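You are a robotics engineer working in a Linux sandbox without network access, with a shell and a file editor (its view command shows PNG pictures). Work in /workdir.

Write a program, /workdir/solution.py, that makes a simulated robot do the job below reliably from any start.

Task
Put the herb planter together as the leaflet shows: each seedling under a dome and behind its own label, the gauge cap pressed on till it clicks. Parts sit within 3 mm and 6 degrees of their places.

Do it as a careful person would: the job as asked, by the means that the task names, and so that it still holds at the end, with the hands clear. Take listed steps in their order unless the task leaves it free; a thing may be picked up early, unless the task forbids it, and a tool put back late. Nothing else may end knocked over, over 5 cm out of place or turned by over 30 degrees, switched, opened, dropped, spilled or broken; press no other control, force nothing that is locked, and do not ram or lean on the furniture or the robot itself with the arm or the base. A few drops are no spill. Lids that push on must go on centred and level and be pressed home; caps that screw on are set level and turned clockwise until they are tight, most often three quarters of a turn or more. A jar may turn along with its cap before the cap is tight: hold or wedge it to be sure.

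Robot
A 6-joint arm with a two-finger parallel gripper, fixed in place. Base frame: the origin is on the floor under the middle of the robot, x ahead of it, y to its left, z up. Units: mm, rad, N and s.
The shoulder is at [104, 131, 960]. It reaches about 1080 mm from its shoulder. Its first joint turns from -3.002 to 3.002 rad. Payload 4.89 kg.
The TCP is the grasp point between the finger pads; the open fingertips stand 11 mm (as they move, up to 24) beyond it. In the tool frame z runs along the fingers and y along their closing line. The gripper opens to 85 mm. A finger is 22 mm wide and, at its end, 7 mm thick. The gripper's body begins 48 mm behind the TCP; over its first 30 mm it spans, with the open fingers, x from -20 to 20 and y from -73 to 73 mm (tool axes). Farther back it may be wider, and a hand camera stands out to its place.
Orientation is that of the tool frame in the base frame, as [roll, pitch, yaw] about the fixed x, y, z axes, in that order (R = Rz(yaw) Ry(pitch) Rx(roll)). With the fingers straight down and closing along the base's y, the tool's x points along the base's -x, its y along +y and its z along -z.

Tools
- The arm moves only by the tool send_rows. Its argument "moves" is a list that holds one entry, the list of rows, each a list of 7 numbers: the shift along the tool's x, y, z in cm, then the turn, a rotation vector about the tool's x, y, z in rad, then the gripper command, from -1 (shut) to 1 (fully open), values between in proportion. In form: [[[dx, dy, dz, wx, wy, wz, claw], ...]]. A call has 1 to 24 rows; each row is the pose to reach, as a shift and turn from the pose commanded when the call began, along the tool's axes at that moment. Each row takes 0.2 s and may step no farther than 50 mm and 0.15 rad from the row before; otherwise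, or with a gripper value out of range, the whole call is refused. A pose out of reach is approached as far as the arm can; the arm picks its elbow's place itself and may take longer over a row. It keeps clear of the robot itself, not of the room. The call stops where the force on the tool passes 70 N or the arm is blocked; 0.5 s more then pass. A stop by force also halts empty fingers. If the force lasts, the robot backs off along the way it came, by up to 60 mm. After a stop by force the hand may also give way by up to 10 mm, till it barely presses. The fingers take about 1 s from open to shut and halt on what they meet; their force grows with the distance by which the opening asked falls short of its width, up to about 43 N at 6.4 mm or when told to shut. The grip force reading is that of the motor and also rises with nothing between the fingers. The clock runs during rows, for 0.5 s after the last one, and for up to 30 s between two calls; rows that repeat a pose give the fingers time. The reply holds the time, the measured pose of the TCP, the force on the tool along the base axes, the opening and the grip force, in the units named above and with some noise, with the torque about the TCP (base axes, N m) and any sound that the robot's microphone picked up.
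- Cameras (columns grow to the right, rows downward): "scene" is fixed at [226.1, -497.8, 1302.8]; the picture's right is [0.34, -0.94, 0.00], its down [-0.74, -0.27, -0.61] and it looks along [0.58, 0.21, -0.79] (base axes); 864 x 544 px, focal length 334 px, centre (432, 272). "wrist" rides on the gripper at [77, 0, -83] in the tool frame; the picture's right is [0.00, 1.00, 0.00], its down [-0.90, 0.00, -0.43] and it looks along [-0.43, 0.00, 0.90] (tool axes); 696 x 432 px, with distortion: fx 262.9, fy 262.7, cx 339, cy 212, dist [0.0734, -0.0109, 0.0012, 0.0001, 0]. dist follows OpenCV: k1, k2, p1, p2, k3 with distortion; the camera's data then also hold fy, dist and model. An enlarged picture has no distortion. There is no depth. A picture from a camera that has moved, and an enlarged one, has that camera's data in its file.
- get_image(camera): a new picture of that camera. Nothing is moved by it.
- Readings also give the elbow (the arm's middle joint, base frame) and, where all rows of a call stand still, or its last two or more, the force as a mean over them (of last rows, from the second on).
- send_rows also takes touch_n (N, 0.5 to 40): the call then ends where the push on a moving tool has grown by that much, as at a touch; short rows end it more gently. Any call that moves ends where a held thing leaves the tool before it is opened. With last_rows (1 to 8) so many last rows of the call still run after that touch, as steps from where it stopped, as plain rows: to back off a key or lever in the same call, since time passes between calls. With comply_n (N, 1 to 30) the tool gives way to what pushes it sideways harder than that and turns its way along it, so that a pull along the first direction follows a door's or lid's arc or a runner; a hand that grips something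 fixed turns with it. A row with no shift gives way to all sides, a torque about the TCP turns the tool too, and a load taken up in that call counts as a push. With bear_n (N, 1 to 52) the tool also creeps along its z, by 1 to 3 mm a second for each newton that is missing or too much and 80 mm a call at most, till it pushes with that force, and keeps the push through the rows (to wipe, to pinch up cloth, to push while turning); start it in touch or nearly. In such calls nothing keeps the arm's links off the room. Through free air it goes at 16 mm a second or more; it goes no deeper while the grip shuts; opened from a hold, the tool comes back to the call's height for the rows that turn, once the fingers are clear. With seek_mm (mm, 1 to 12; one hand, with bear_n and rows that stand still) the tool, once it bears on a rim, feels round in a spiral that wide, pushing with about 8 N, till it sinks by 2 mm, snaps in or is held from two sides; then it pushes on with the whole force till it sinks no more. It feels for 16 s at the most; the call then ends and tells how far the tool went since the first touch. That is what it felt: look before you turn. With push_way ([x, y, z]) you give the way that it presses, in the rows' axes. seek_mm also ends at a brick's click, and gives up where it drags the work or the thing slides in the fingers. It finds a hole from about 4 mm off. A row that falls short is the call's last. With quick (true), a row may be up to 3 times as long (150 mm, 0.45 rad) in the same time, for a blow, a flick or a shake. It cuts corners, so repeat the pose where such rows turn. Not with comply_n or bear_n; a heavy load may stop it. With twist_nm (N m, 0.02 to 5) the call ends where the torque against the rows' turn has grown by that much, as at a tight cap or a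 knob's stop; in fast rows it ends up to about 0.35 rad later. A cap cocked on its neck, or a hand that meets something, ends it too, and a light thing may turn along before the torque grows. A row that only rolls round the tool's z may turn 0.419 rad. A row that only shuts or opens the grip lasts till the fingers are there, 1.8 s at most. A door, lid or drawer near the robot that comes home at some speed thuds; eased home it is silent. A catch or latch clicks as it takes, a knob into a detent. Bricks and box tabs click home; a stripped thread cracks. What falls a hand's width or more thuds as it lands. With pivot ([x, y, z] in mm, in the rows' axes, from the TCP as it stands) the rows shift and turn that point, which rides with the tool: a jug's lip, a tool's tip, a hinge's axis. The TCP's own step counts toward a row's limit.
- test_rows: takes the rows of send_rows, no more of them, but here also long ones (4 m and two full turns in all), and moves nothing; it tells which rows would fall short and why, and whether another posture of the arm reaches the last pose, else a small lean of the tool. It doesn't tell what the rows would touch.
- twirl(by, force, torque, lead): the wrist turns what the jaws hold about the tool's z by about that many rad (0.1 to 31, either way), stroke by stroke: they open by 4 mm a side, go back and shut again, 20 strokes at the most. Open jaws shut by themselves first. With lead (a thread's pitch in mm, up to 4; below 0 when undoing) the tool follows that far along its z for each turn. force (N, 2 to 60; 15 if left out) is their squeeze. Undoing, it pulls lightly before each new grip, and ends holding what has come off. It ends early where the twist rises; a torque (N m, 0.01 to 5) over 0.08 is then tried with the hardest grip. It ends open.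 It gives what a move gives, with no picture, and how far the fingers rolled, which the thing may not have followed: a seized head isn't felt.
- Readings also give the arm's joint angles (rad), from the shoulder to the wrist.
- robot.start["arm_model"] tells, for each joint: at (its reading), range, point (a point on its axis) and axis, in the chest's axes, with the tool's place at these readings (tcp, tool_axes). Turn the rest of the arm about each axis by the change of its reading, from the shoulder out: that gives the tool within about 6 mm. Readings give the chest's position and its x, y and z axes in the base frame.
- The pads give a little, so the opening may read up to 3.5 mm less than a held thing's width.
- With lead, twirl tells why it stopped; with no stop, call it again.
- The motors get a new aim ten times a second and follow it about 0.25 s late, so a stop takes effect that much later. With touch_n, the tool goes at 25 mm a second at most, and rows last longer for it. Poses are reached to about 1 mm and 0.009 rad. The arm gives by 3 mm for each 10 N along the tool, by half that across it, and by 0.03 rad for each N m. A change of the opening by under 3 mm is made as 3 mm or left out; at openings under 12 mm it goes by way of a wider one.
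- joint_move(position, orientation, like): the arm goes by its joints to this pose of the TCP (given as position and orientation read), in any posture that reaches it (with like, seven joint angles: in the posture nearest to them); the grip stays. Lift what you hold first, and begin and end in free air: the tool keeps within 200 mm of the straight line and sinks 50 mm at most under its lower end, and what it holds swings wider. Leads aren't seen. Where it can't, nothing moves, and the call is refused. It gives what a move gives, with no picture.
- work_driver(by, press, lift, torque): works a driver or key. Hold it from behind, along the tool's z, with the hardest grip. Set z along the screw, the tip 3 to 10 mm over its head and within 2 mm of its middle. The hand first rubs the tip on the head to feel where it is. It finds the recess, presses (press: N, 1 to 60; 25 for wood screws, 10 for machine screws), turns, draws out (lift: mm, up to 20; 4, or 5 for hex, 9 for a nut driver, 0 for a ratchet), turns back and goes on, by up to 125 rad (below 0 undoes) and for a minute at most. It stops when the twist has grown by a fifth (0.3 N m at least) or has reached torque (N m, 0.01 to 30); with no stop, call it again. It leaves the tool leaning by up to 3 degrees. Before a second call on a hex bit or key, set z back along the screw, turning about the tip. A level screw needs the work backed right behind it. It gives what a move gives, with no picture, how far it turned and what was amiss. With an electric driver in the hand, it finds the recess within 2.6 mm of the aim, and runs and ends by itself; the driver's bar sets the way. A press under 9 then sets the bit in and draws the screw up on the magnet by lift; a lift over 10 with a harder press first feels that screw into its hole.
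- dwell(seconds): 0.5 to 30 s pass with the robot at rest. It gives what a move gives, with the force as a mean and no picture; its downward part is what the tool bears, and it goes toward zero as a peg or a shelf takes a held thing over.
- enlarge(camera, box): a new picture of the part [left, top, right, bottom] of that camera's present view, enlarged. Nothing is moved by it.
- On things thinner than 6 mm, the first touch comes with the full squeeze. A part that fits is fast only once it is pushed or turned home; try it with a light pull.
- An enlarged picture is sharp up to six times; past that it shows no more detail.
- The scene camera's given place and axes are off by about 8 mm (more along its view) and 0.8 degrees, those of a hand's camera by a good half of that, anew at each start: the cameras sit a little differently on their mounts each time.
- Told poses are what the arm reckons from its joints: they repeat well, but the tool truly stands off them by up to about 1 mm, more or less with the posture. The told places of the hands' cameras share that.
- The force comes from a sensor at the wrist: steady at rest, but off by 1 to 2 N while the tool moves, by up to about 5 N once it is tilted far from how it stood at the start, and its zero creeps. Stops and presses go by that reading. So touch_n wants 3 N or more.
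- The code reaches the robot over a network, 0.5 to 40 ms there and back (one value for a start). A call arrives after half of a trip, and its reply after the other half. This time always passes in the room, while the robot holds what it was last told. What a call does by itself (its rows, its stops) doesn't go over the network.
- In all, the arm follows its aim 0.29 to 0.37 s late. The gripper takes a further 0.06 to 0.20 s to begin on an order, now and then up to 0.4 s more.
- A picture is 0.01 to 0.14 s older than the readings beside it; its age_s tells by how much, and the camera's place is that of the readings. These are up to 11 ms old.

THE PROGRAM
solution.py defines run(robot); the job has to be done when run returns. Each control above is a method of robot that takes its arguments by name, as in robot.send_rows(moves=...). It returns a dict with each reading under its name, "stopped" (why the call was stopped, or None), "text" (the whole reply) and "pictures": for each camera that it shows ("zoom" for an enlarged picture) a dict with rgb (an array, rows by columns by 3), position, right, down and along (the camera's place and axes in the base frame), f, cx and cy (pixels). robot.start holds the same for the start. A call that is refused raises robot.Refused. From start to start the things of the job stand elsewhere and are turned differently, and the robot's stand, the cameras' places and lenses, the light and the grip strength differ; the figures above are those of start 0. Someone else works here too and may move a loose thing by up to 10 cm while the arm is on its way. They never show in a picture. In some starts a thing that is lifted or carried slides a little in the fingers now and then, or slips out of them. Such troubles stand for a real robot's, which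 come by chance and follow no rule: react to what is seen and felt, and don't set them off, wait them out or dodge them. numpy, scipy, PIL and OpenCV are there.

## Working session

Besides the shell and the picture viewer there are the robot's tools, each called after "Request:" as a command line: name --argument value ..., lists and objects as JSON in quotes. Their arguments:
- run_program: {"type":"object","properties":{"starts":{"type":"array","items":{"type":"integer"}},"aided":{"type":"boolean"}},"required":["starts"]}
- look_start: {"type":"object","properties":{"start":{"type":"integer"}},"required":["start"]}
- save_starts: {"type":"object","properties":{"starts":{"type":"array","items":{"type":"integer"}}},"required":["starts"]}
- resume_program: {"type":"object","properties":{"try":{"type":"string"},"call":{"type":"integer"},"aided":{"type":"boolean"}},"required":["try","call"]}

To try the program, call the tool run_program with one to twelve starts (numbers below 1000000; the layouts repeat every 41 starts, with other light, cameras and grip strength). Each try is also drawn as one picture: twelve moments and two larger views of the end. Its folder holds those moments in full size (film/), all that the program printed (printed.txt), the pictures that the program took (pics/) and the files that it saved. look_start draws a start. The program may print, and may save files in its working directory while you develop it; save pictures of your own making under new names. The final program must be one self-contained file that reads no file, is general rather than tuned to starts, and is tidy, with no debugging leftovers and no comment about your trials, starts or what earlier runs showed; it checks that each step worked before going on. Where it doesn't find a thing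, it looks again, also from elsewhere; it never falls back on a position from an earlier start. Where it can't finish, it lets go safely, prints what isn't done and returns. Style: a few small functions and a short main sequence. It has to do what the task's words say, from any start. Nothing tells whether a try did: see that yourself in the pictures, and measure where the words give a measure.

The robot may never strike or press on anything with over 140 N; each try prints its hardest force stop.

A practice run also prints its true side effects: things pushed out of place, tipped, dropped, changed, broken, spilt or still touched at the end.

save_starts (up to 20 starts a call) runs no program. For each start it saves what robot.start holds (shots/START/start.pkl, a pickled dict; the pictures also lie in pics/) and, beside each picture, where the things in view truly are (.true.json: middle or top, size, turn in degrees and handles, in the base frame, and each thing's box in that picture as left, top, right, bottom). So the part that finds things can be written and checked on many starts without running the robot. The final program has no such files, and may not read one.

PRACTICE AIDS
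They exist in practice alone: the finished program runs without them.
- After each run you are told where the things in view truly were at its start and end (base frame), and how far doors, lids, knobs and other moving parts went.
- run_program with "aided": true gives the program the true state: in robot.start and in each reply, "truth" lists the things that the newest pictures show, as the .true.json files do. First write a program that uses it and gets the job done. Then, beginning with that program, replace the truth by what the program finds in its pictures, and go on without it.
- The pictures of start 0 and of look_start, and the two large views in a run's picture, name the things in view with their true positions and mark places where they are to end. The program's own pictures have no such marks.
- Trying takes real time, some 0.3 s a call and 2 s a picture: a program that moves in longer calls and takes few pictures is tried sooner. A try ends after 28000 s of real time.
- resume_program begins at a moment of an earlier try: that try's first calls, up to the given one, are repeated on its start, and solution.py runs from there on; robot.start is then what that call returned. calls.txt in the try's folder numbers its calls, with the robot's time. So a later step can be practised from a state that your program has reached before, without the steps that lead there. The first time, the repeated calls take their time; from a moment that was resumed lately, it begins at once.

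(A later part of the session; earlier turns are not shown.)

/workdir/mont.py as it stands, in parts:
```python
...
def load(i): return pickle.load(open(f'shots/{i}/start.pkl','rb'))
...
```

View /workdir/tmp/m0.png

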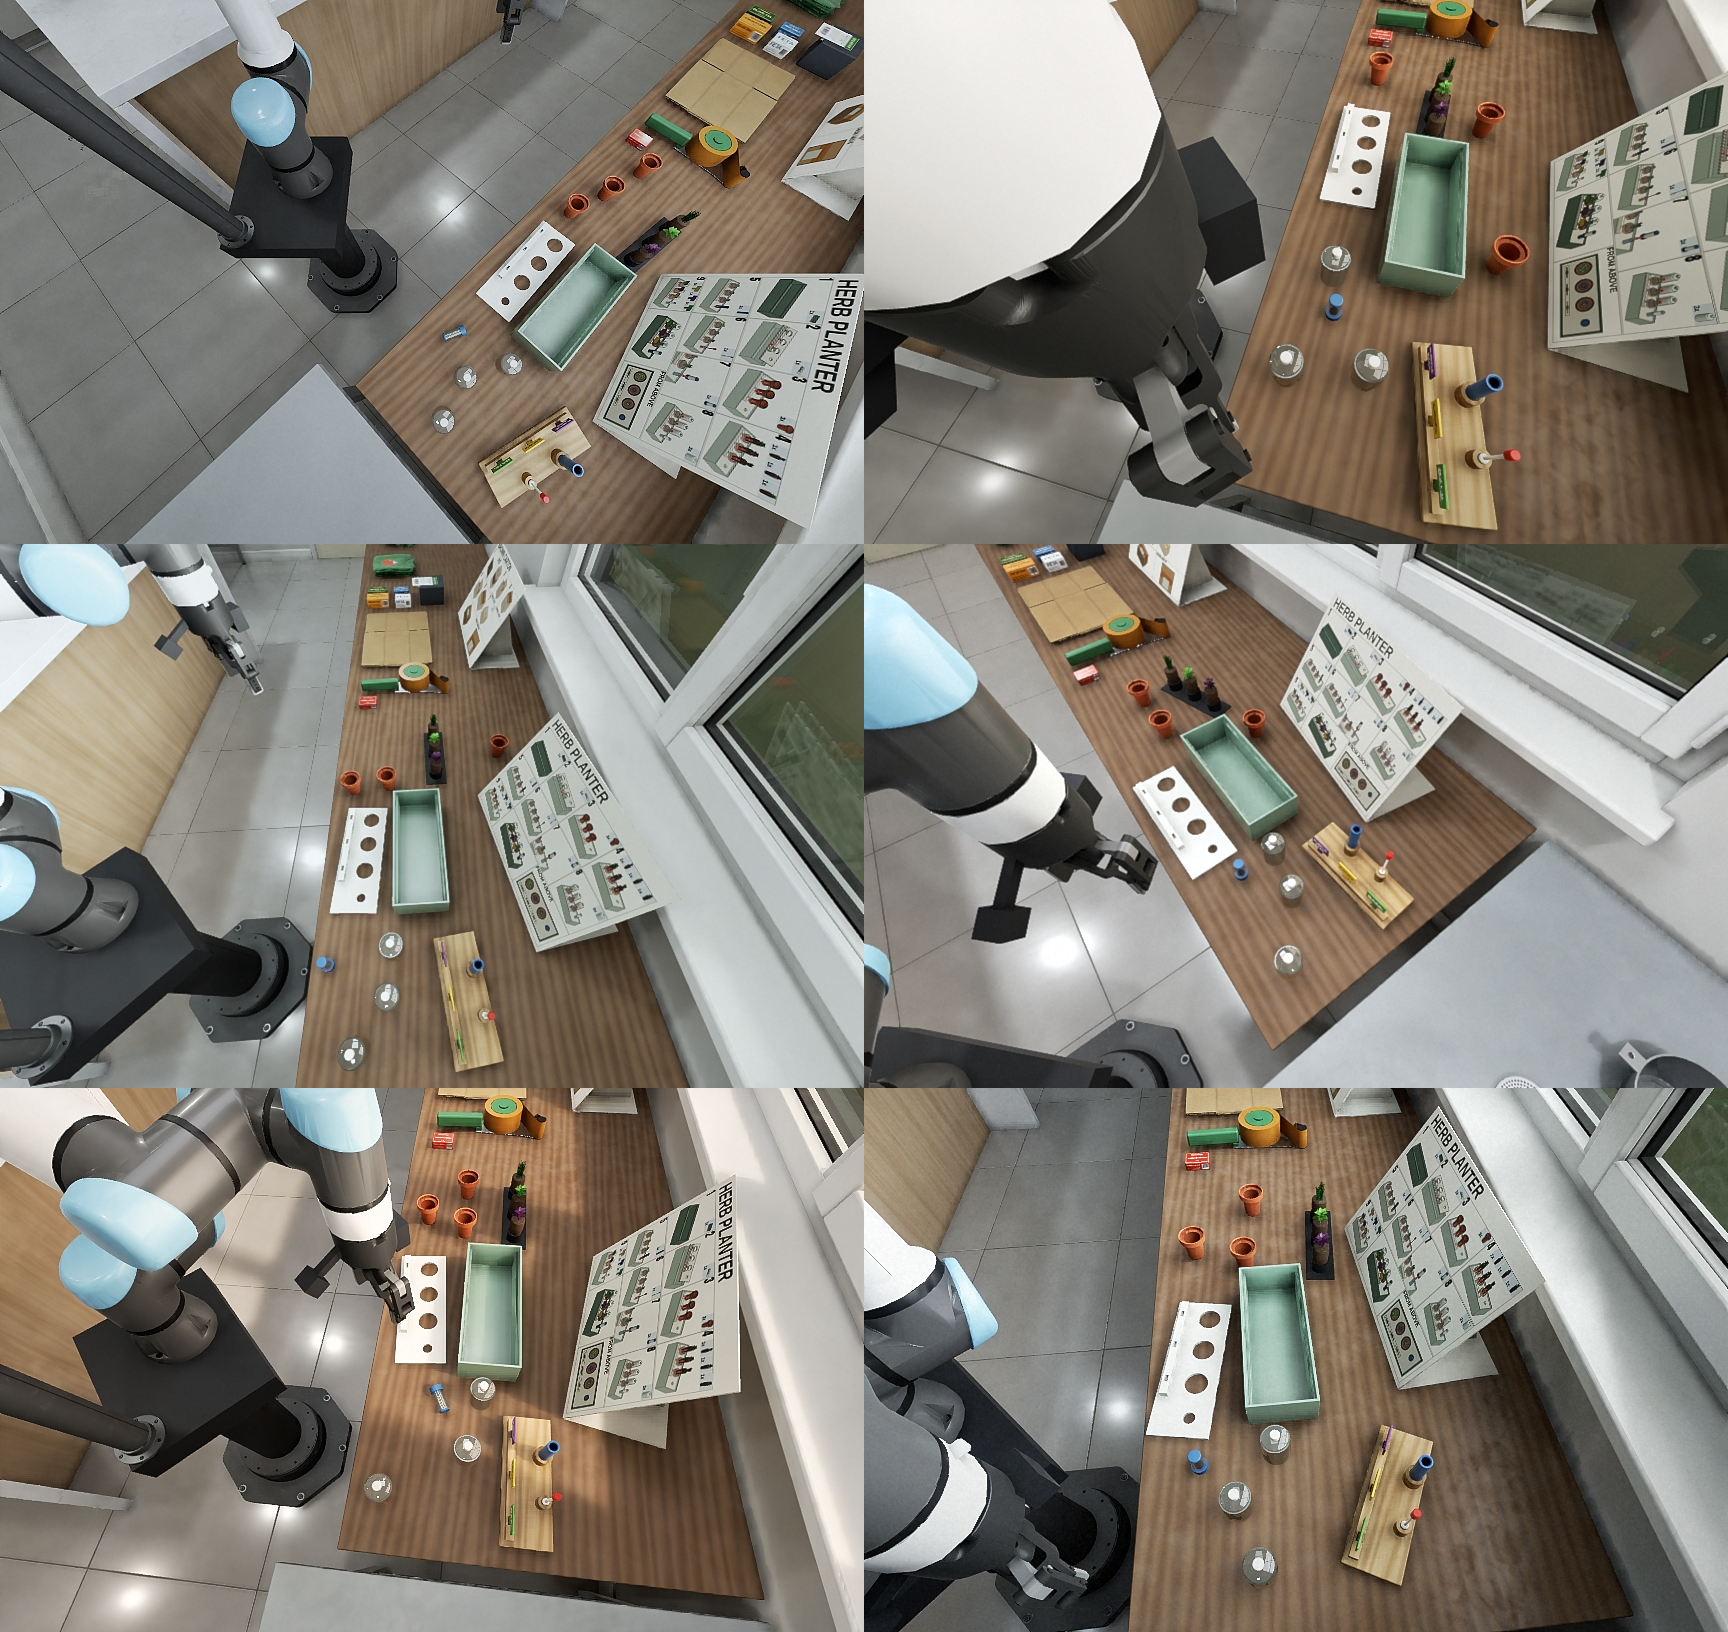

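View /workdir/tmp/m1.png

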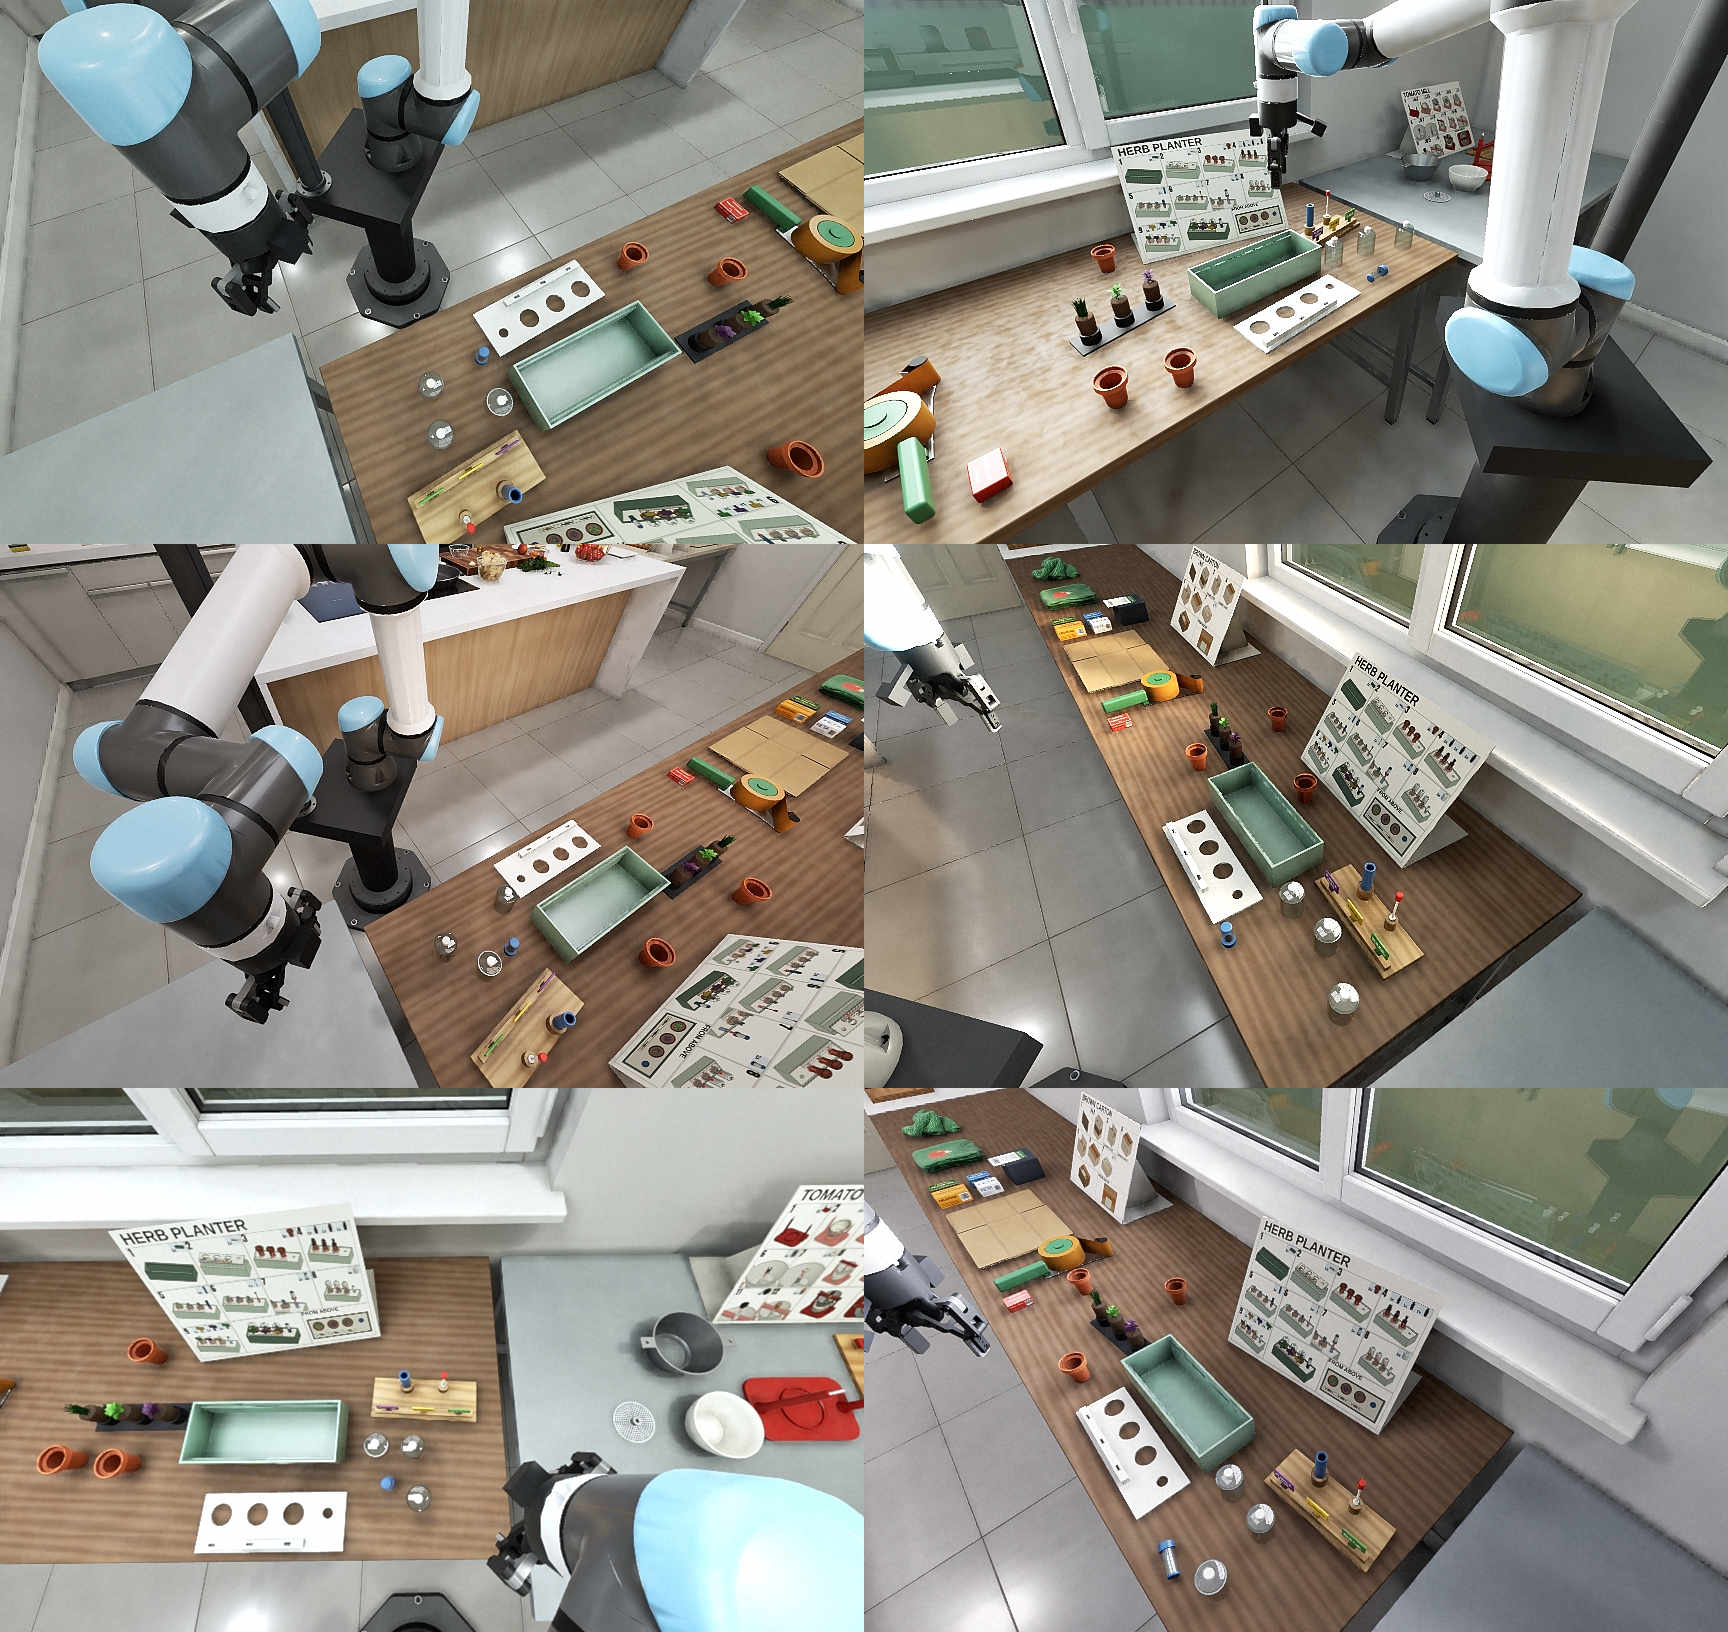

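View /workdir/tmp/m2.png

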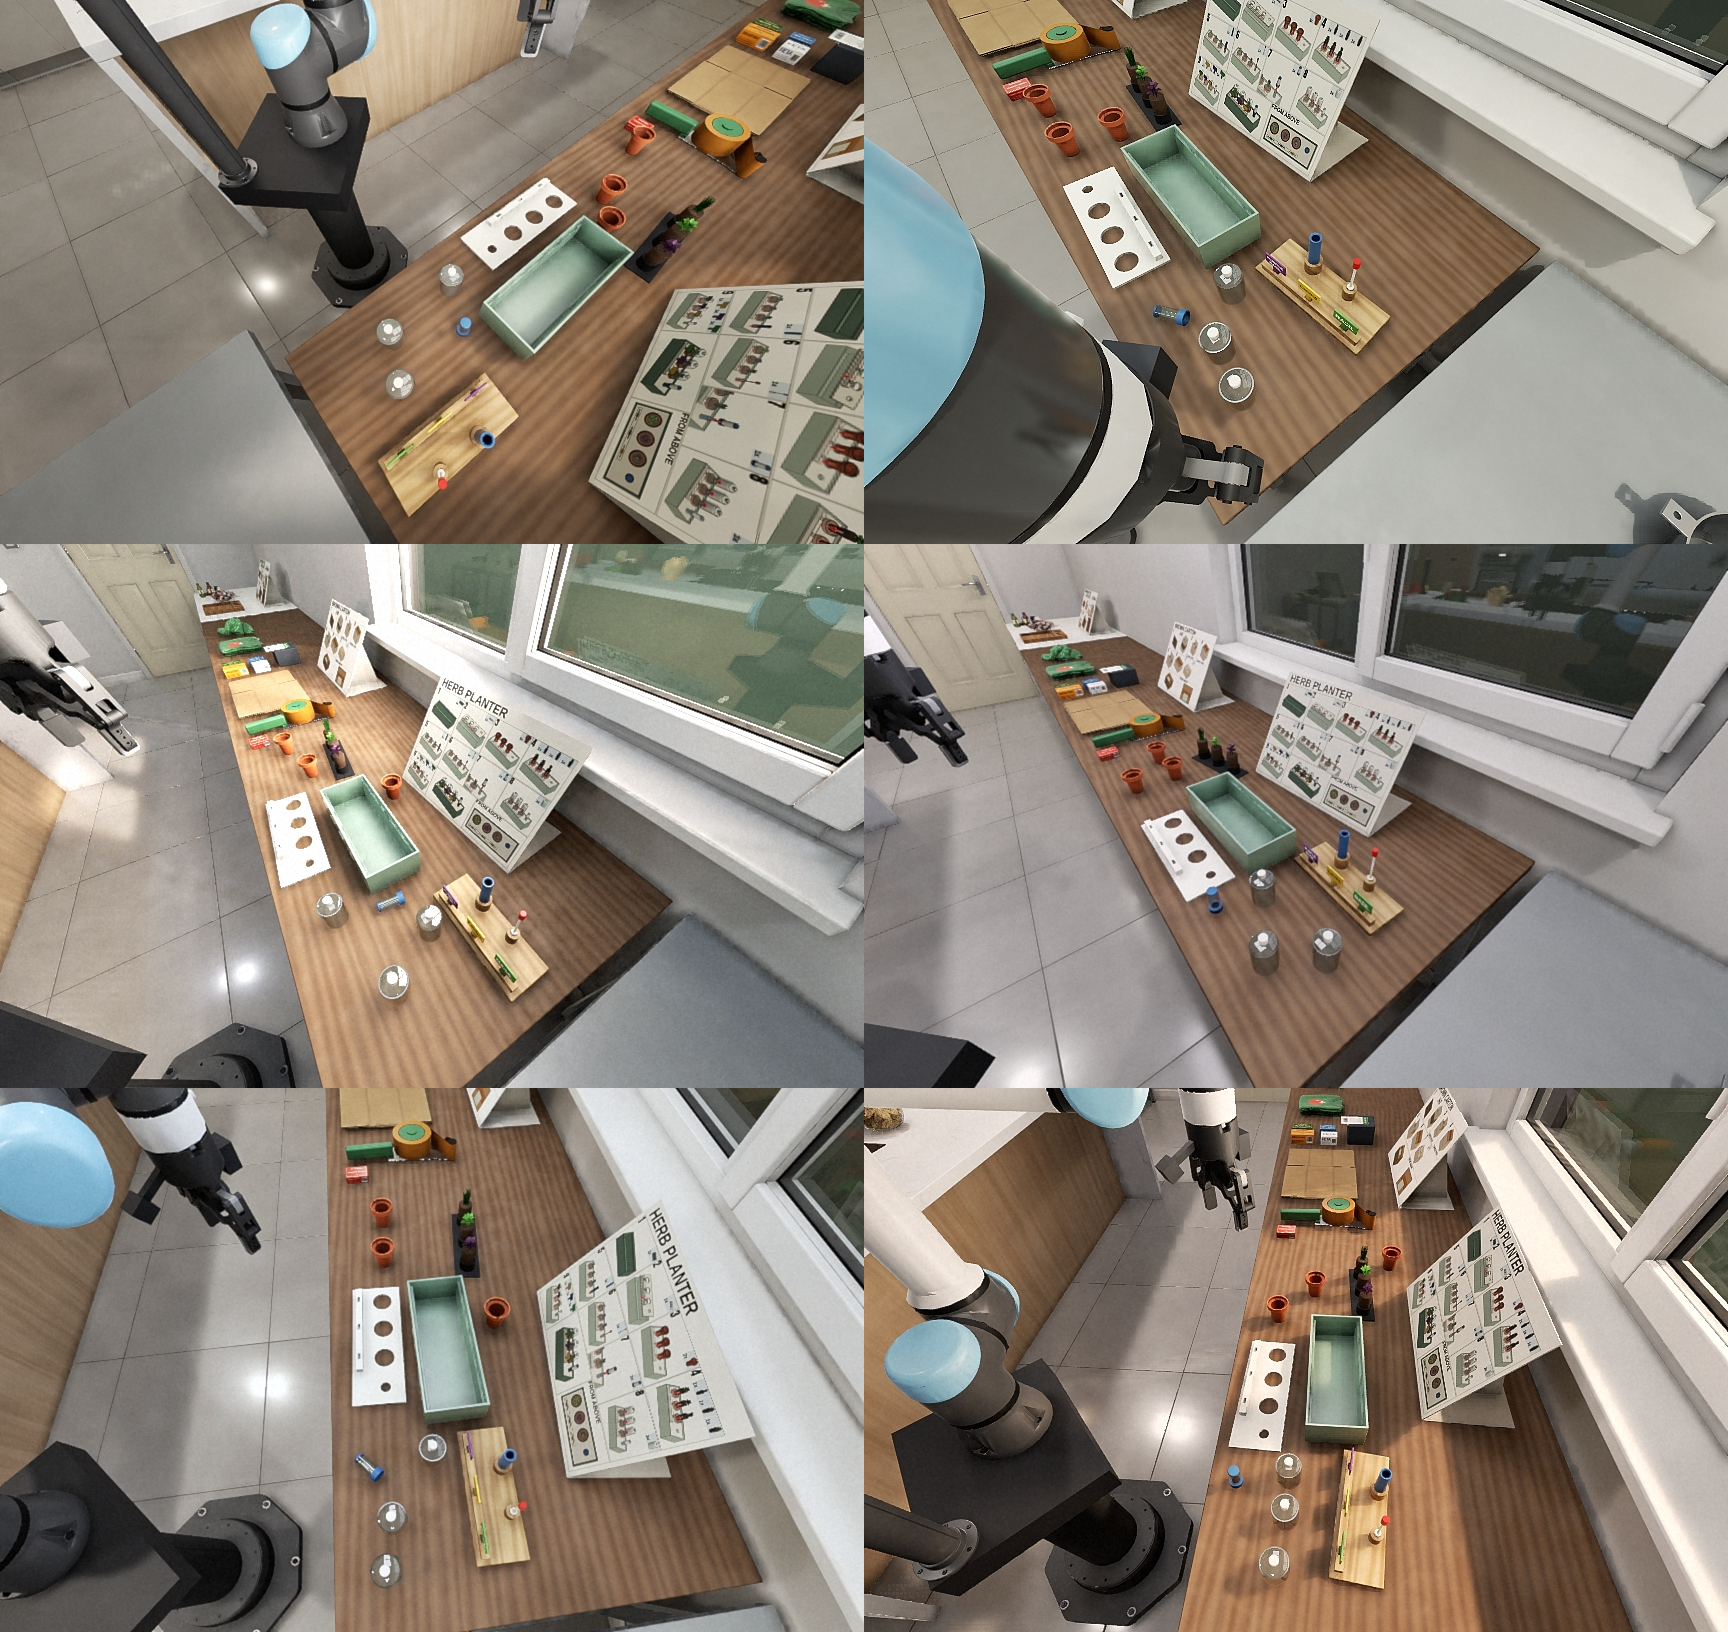

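View /workdir/tmp/m3.png

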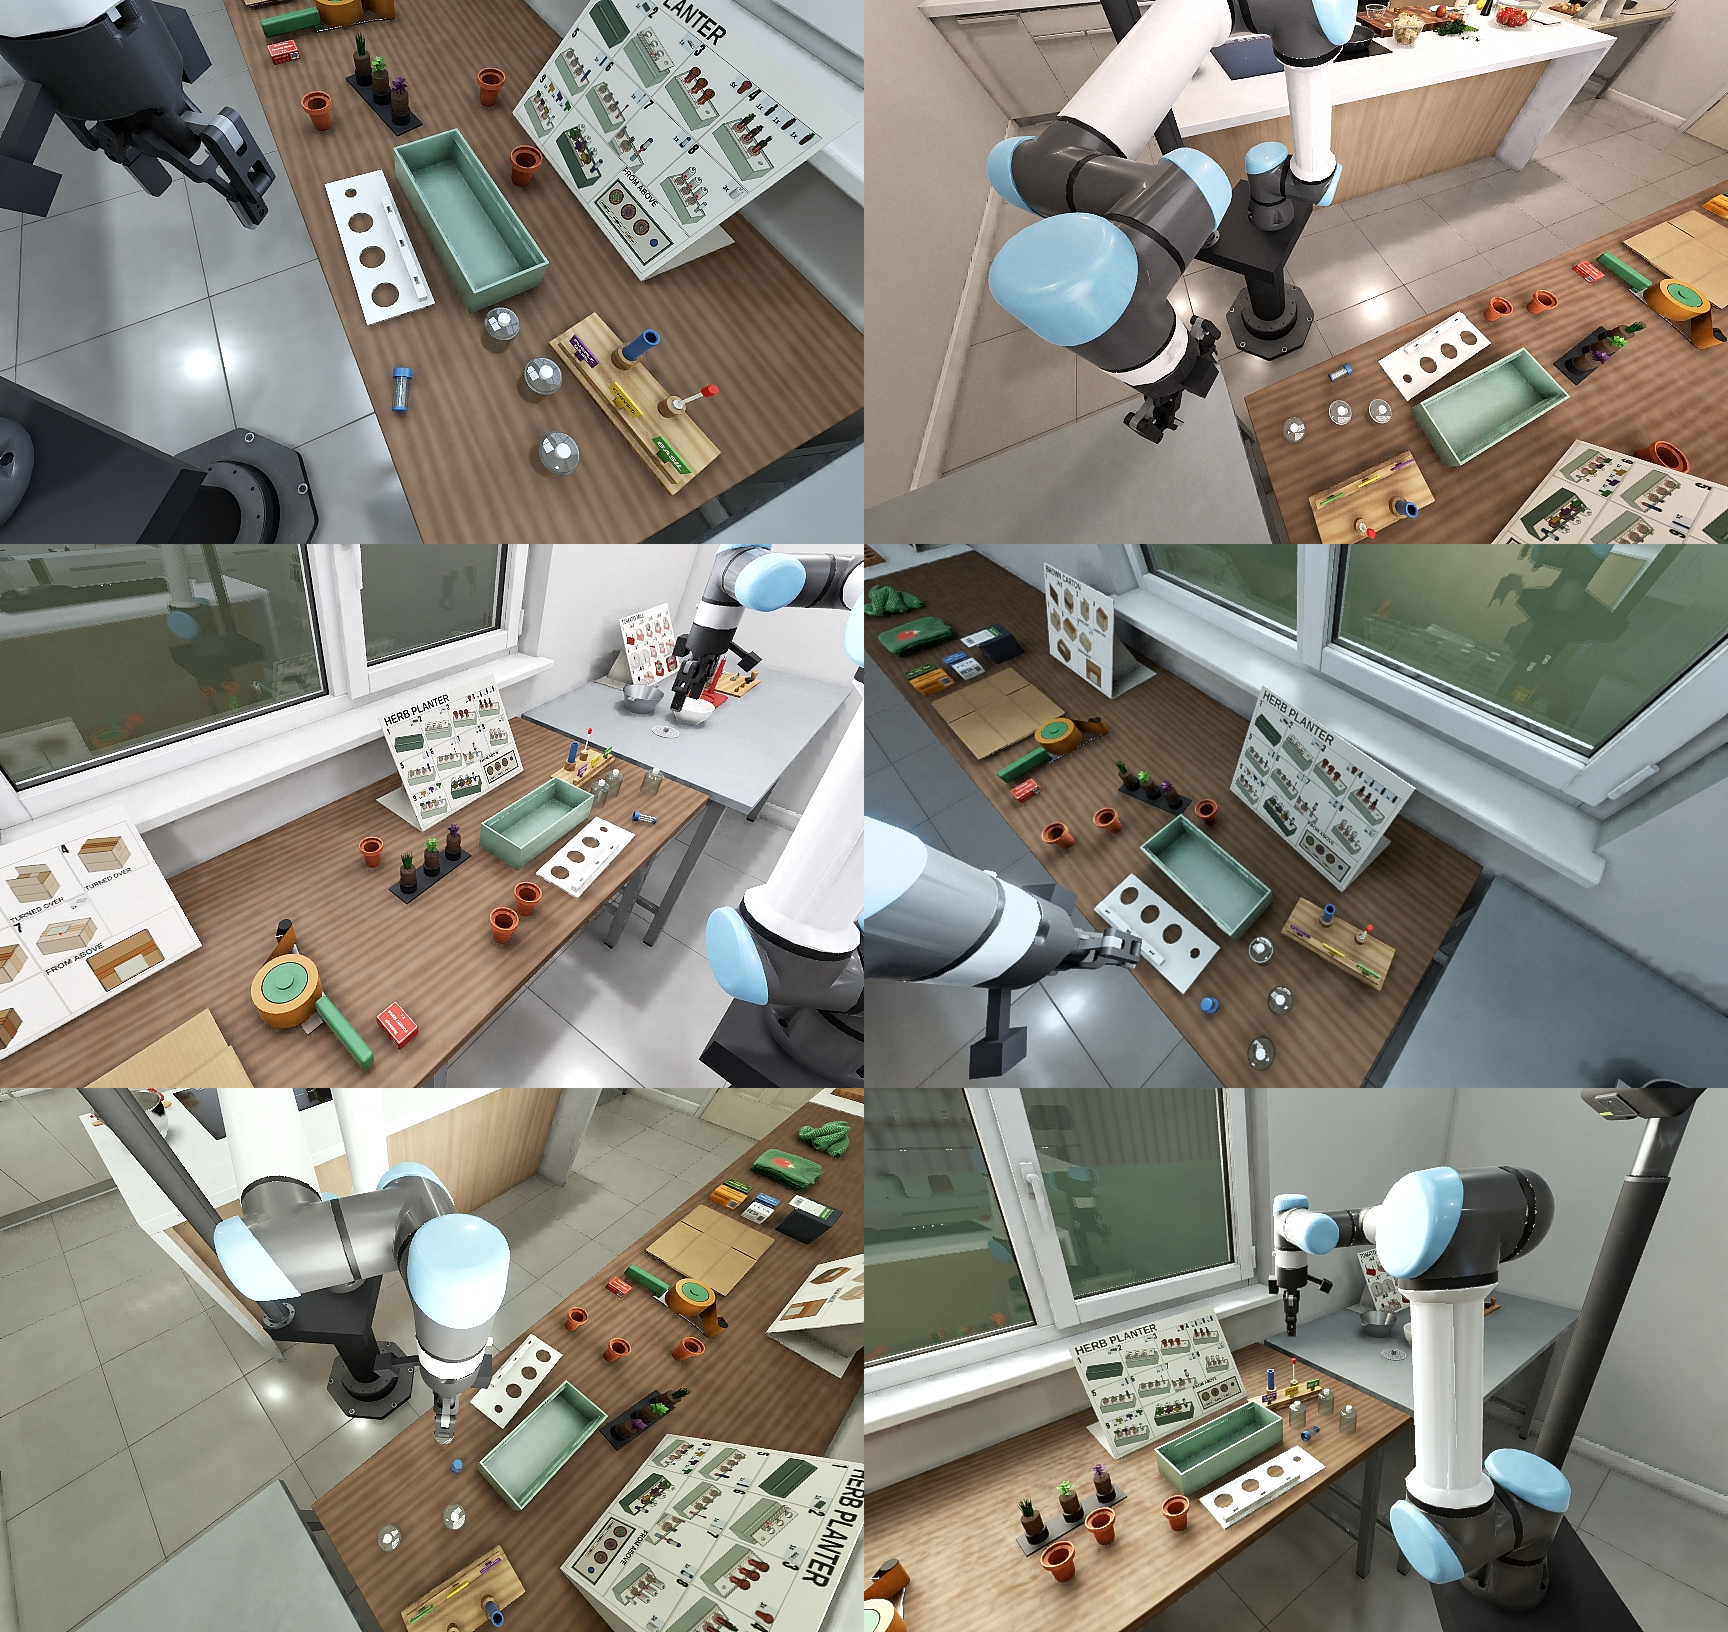

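```bash
cd /workdir; python3 - <<'E'
import json,collections
D=collections.defaultdict(list)
for i in range(31):
    t=json.load(open(f'shots/{i}/pics/000_scene.true.json'))['things']
    for x in t: D[x['name']].append((i,x))
import numpy as np
for k,v in D.items():
    c=np.array([x['centre'] for i,x in v])
    print(k,len(v),c.min(0),c.max(0),set((tuple(x['size']),x['tilt'],tuple(x['foot_top_z'])) for i,x in v), set(k for i,x in v for k in x))
print([(i,x['tilt'],x['yaw']) for i,x in D['gauge cap']])
print([(i,x['yaw']) for i,x in D['basil label']])
print([(i,x['yaw']) for i,x in D['chive label']])
print([(i,x['yaw']) for i,x in D['basil seedling']])
E
```

```text
planter deck 31 [ 436. -341.  750.] [ 673. -133.  750.] {((286.0, 106.0, 20.0), 0, (740.0, 760.0))} {'centre', 'foot_top_z', 'name', 'box', 'size', 'yaw', 'tilt'}
planter pot 93 [ 521. -536.  769.] [1098.  249.  769.] {((54.0, 54.0, 58.0), 0, (740.0, 798.0))} {'centre', 'foot_top_z', 'name', 'box', 'size', 'yaw', 'tilt'}
basil seedling 31 [ 744. -376.  791.] [1053.  168.  791.] {((36.0, 34.0, 92.0), 0, (745.0, 837.0))} {'centre', 'foot_top_z', 'name', 'box', 'size', 'yaw', 'tilt'}
basil label 31 [ 322. -794.  774.] [ 726. -549.  774.] {((46.0, 3.0, 48.0), 0, (750.0, 798.0))} {'centre', 'foot_top_z', 'name', 'box', 'size', 'yaw', 'tilt'}
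seedling dome 93 [ 192. -681.  777.] [ 634. -298.  777.] {((47.0, 47.0, 75.0), 0, (740.0, 815.0))} {'centre', 'foot_top_z', 'name', 'box', 'size', 'yaw', 'tilt'}
purple basil seedling 31 [ 748. -418.  791.] [992.  96. 791.] {((36.0, 34.0, 92.0), 0, (745.0, 837.0))} {'centre', 'foot_top_z', 'name', 'box', 'size', 'yaw', 'tilt'}
purple basil label 31 [ 427. -711.  774.] [ 720. -399.  774.] {((46.0, 3.0, 48.0), 0, (750.0, 798.0))} {'centre', 'foot_top_z', 'name', 'box', 'size', 'yaw', 'tilt'}
chive seedling 31 [ 741. -334.  794.] [1115.  240.  794.] {((33.0, 33.0, 98.0), 0, (745.0, 843.0))} {'centre', 'foot_top_z', 'name', 'box', 'size', 'yaw', 'tilt'}
chive label 31 [ 382. -752.  774.] [ 723. -474.  774.] {((46.0, 3.0, 48.0), 0, (750.0, 798.0))} {'centre', 'foot_top_z', 'name', 'box', 'size', 'yaw', 'tilt'}
gauge tube 31 [ 449. -777.  794.] [ 778. -432.  794.] {((20.0, 20.0, 88.0), 0, (750.0, 838.0))} {'centre', 'foot_top_z', 'name', 'box', 'size', 'yaw', 'tilt'}
gauge float 31 [ 382. -821.  803.] [ 781. -512.  803.] {((11.0, 11.0, 106.0), 0, (750.0, 856.0))} {'centre', 'foot_top_z', 'name', 'box', 'size', 'yaw', 'tilt'}
gauge cap 31 [ 276. -530.  752.] [ 518. -277.  767.] {((26.0, 26.0, 54.0), 94, (733.0, 771.0)), ((26.0, 26.0, 54.0), 94, (734.0, 770.0)), ((26.0, 26.0, 54.0), 0, (740.0, 794.0))} {'centre', 'foot_top_z', 'name', 'box', 'size', 'yaw', 'tilt'}
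[(0, 0, -137.0), (1, 0, -107.0), (2, 94, 120.0), (3, 0, -157.0), (4, 0, -127.0), (5, 0, -149.0), (6, 94, 171.0), (7, 0, -142.0), (8, 0, -148.0), (9, 94, -34.0), (10, 0, -162.0), (11, 0, -145.0), (12, 0, -120.0), (13, 94, 127.0), (14, 0, -152.0), (15, 94, 2.0), (16, 94, 45.0), (17, 0, -148.0), (18, 94, 7.0), (19, 0, -129.0), (20, 94, 118.0), (21, 94, 147.0), (22, 94, 129.0), (23, 0, -142.0), (24, 0, -139.0), (25, 94, 151.0), (26, 0, -141.0), (27, 94, 70.0), (28, 94, 177.0), (29, 0, -170.0), (30, 0, -120.0)]
[(0, -147.0), (1, -121.0), (2, -152.0), (3, -126.0), (4, -129.0), (5, -131.0), (6, -135.0), (7, -161.0), (8, -133.0), (9, -126.0), (10, -125.0), (11, -138.0), (12, -138.0), (13, -129.0), (14, -139.0), (15, -127.0), (16, -133.0), (17, -136.0), (18, -136.0), (19, -142.0), (20, -127.0), (21, -139.0), (22, -88.0), (23, -124.0), (24, -146.0), (25, -149.0), (26, -156.0), (27, -140.0), (28, -138.0), (29, -128.0), (30, -149.0)]
[(0, -147.0), (1, -121.0), (2, -152.0), (3, -126.0), (4, -129.0), (5, -131.0), (6, -135.0), (7, -161.0), (8, -133.0), (9, -126.0), (10, -125.0), (11, -138.0), (12, -138.0), (13, -129.0), (14, -139.0), (15, -127.0), (16, -133.0), (17, -136.0), (18, -136.0), (19, -142.0), (20, -127.0), (21, -139.0), (22, -88.0), (23, -124.0), (24, -146.0), (25, -149.0), (26, -156.0), (27, -140.0), (28, -138.0), (29, -128.0), (30, -149.0)]
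[(0, -134.0), (1, -145.0), (2, -143.0), (3, -138.0), (4, -136.0), (5, -116.0), (6, -135.0), (7, -141.0), (8, -136.0), (9, -127.0), (10, -136.0), (11, -139.0), (12, -135.0), (13, -128.0), (14, -132.0), (15, -140.0), (16, -142.0), (17, -124.0), (18, -142.0), (19, -134.0), (20, -125.0), (21, -130.0), (22, -87.0), (23, -120.0), (24, -144.0), (25, -131.0), (26, -136.0), (27, -133.0), (28, -143.0), (29, -135.0), (30, -149.0)]
```

```bash
cd /workdir; cat > solution.py <<'E'
import numpy as np
def run(robot):
    for box in ([500,0,864,290],[560,150,690,280],[520,40,680,200],[640,60,830,230],[310,160,470,330],[380,120,560,320],[470,290,730,510],[340,30,440,140],[360,350,440,430],[470,295,580,405],[600,300,730,430],[550,320,710,490]):
        r=robot.enlarge(camera="scene",box=box)
        z=r['pictures']['zoom']
        print(box,{k:(v if k!='rgb' else v.shape) for k,v in z.items()})
    print(r['text'])
    print(r.keys())
    print([m for m in dir(robot) if not m.startswith('_')])
E
```

```text
(no output)
```

Request:
run_program --starts '[20]' --aided true

```text
start 20: the program ran to its end; ended at 0 s after 12 calls; force stops 0; side effects: none; picture: runs/004_start20/film.png
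truly, at the start (base frame, mm): planter deck middle [555.0, -268.0, 750.0], turned 41.0 degrees; planter pot middle [767.0, -55.0, 769.0], turned 118.0 degrees; basil seedling middle [876.0, -137.0, 791.0], turned -125.0 degrees; basil label middle [377.0, -736.0, 774.0], turned -127.0 degrees; seedling dome middle [462.0, -503.0, 777.0], turned -133.0 degrees; planter pot middle [955.0, -340.0, 769.0], turned 43.0 degrees; purple basil seedling middle [834.0, -196.0, 791.0], turned -125.0 degrees; purple basil label middle [467.0, -616.0, 774.0], turned -127.0 degrees; seedling dome middle [412.0, -571.0, 777.0], turned -108.0 degrees; planter pot middle [771.0, -458.0, 769.0], turned 142.0 degrees; chive seedling middle [917.0, -78.0, 794.0], turned -125.0 degrees; chive label middle [422.0, -676.0, 774.0], turned -127.0 degrees; seedling dome middle [331.0, -610.0, 777.0], turned -133.0 degrees; gauge tube middle [491.0, -677.0, 794.0], turned -127.0 degrees; gauge float middle [443.0, -741.0, 803.0], turned -127.0 degrees; gauge cap middle [341.0, -405.0, 752.0], turned 118.0 degrees
truly, at the end (base frame, mm): planter deck middle [555.0, -268.0, 750.0], turned 41.0 degrees; planter pot middle [767.0, -55.0, 769.0], turned 118.0 degrees; basil seedling middle [876.0, -137.0, 791.0], turned -125.0 degrees; basil label middle [377.0, -736.0, 774.0], turned -127.0 degrees; seedling dome middle [462.0, -503.0, 777.0], turned -133.0 degrees; planter pot middle [955.0, -340.0, 769.0], turned 43.0 degrees; purple basil seedling middle [834.0, -196.0, 791.0], turned -125.0 degrees; purple basil label middle [467.0, -616.0, 774.0], turned -127.0 degrees; seedling dome middle [412.0, -571.0, 777.0], turned -108.0 degrees; planter pot middle [771.0, -458.0, 769.0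], turned 142.0 degrees; chive seedling middle [917.0, -78.0, 794.0], turned -125.0 degrees; chive label middle [422.0, -676.0, 774.0], turned -127.0 degrees; seedling dome middle [331.0, -610.0, 777.0], turned -133.0 degrees; gauge tube middle [491.0, -677.0, 794.0], turned -127.0 degrees; gauge float middle [443.0, -741.0, 803.0], turned -127.0 degrees; gauge cap middle [341.0, -405.0, 752.0], turned 118.0 degrees
613,  0.1757, -0.8697]), 'f': 1331.7, 'cx': -518.4, 'cy': 678.4, 'age_s': 0.107, 'rgb': (544, 864, 3)}
[310, 160, 470, 330] {'position': array([ 224.9, -498.2, 1302. ]), 'right': array([ 0.3559, -0.9345,  0.    ]), 'down': array([-0.8127, -0.3095, -0.4936]), 'along': array([ 0.4613,  0.1757, -0.8697]), 'f': 1331.7, 'cx': 566.4, 'cy': 358.4, 'age_s': 0.104, 'rgb': (544, 864, 3)}
[380, 120, 560, 320] {'position': array([ 224.9, -498.2, 1302. ]), 'right': array([ 0.3559, -0.9345,  0.    ]), 'down': array([-0.8127, -0.3095, -0.4936]), 'along': array([ 0.4613,  0.1757, -0.8697]), 'f': 1132.0, 'cx': 328.6, 'cy': 413.4, 'age_s': 0.101, 'rgb': (544, 864, 3)}
[470, 290, 730, 510] {'position': array([ 224.9, -498.2, 1302. ]), 'right': array([ 0.3559, -0.9345,  0.    ]), 'down': array([-0.8127, -0.3095, -0.4936]), 'along': array([ 0.4613,  0.1757, -0.8697]), 'f': 1029.1, 'cx': 16.6, 'cy': -44.5, 'age_s': 0.098, 'rgb': (544, 864, 3)}
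[340, 30, 440, 140] {'position': array([ 224.9, -498.2, 1302. ]), 'right': array([ 0.3559, -0.9345,  0.    ]), 'down': array([-0.8127, -0.3095, -0.4936]), 'along': array([ 0.4613,  0.1757, -0.8697]), 'f': 2058.2, 'cx': 639.7, 'cy': 1196.8, 'age_s': 0.118, 'rgb': (544, 864, 3)}
[360, 350, 440, 430] {'position': array([ 224.9, -498.2, 1302. ]), 'right': array([ 0.3559, -0.9345,  0.    ]), 'down': array([-0.8127, -0.3095, -0.4936]), 'along': array([ 0.4613,  0.1757, -0.8697]), 'f': 2830.0, 'cx': 649.6, 'cy': -530.4, 'age_s': 0.114, 'rgb': (544, 864, 3)}
[470, 295, 580, 405] {'position': array([ 224.9, -498.2, 1302. ]), 'right': array([ 0.3559, -0.9345,  0.    ]), 'down': array([-0.8127, -0.3095, -0.4936]), 'along': array([ 0.4613,  0.1757, -0.8697]), 'f': 2058.2, 'cx': -27.9, 'cy': -113.7, 'age_s': 0.111, 'rgb': (544, 864, 3)}
[600, 300, 730, 430] {'position': array([ 224.9, -498.2, 1302. ]), 'right': array([ 0.3559, -0.9345,  0.    ]), 'down': array([-0.8127, -0.3095, -0.4936]), 'along': array([ 0.4613,  0.1757, -0.8697]), 'f': 1741.5, 'cx': -543.0, 'cy': -117.2, 'age_s': 0.098, 'rgb': (544, 864, 3)}
[550, 320, 710, 490] {'position': array([ 224.9, -498.2, 1302. ]), 'right': array([ 0.3559, -0.9345,  0.    ]), 'down': array([-0.8127, -0.3095, -0.4936]), 'along': array([ 0.4613,  0.1757, -0.8697]), 'f': 1331.7, 'cx': -201.6, 'cy': -153.6, 'age_s': 0.104, 'rgb': (544, 864, 3)}
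3.20 times; it has an f, cx and cy of its own
dict_keys(['stopped', 'text', '3.20 times; it has an f, cx and cy of its own', 'truth', 'pictures'])
['Refused', 'start']
```

```bash
cd /workdir; ls runs/004_start20 runs/004_start20/*/; cat runs/004_start20/calls.txt
```

```text
runs/004_start20:
calls.txt
film
film.png
pics
printed.txt
solution.py

runs/004_start20/film/:
00_0s.png
01_0s.png
02_0s.png
03_0s.png
04_0s.png
05_0s.png
06_0s.png
07_0s.png
08_0s.png
09_0s.png
10_0s.png
11_0s.png

runs/004_start20/pics/:
000_scene.json
000_scene.png
000_wrist.json
000_wrist.png
001_zoom.json
001_zoom.png
002_zoom.json
002_zoom.png
003_zoom.json
003_zoom.png
004_zoom.json
004_zoom.png
005_zoom.json
005_zoom.png
006_zoom.json
006_zoom.png
007_zoom.json
007_zoom.png
008_zoom.json
008_zoom.png
009_zoom.json
009_zoom.png
010_zoom.json
010_zoom.png
011_zoom.json
011_zoom.png
012_zoom.json
012_zoom.png
1 0.0 s enlarge
2 0.1 s enlarge
3 0.1 s enlarge
4 0.1 s enlarge
5 0.1 s enlarge
6 0.2 s enlarge
7 0.2 s enlarge
8 0.2 s enlarge
9 0.3 s enlarge
10 0.3 s enlarge
11 0.3 s enlarge
12 0.3 s enlarge
```

View /workdir/runs/004_start20/film.png

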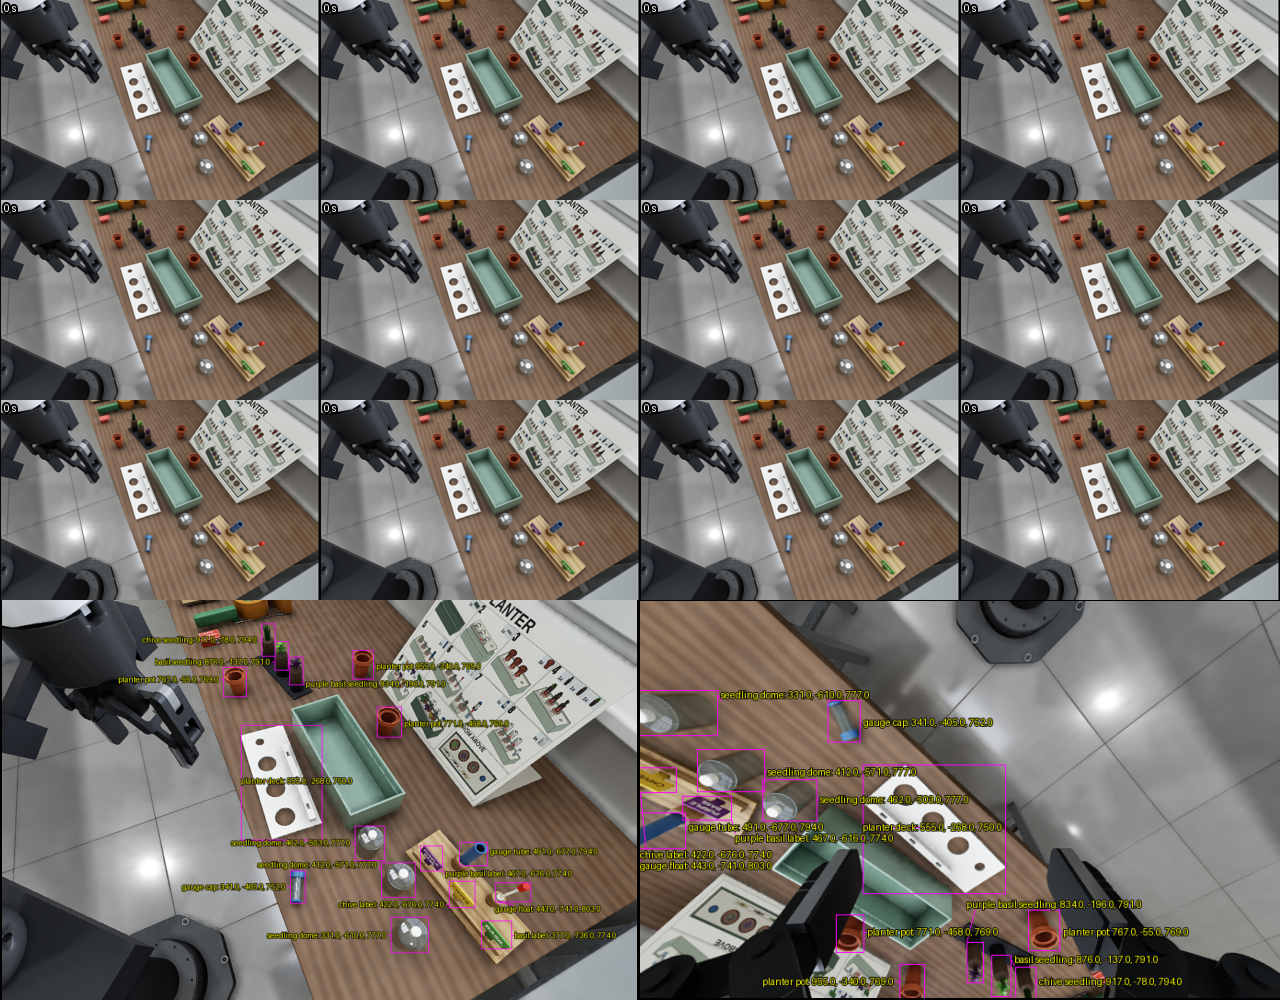

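View /workdir/runs/004_start20/pics/001_zoom.png

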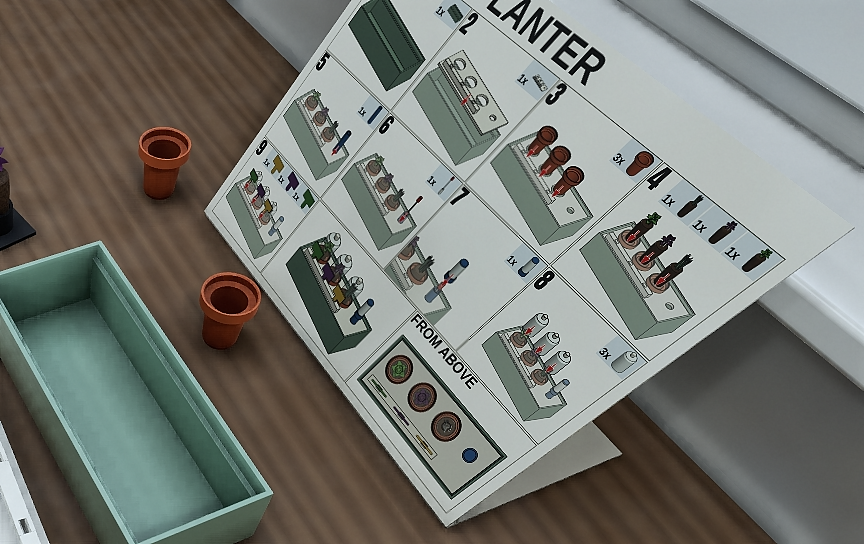

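```bash
cd /workdir; cat > sheet.py <<'E'
import sys,cv2,numpy as np
def sheet(files,out,cols=2,scale=1.0,label=True):
    ims=[]
    for f in files:
        im=cv2.imread(f)
        if scale!=1: im=cv2.resize(im,None,fx=scale,fy=scale,interpolation=cv2.INTER_AREA if scale<1 else cv2.INTER_CUBIC)
        if label: cv2.putText(im,f.split('/')[-1],(5,15),0,0.5,(0,255,255),1)
        ims.append(im)
    h=max(i.shape[0] for i in ims);w=max(i.shape[1] for i in ims)
    rows=(len(ims)+cols-1)//cols
    M=np.zeros((rows*h,cols*w,3),np.uint8)
    for k,i in enumerate(ims):
        M[k//cols*h:k//cols*h+i.shape[0],k%cols*w:k%cols*w+i.shape[1]]=i
    cv2.imwrite(out,M)
if __name__=='__main__':
    sheet(sys.argv[4:],sys.argv[1],int(sys.argv[2]),float(sys.argv[3]))
E
P=runs/004_start20/pics; python3 sheet.py tmp/a.png 2 1 $P/005_zoom.png $P/006_zoom.png $P/008_zoom.png $P/009_zoom.png;  python3 sheet.py tmp/b.png 2 1 $P/010_zoom.png $P/011_zoom.png $P/012_zoom.png $P/002_zoom.png
```

```text
(no output)
```

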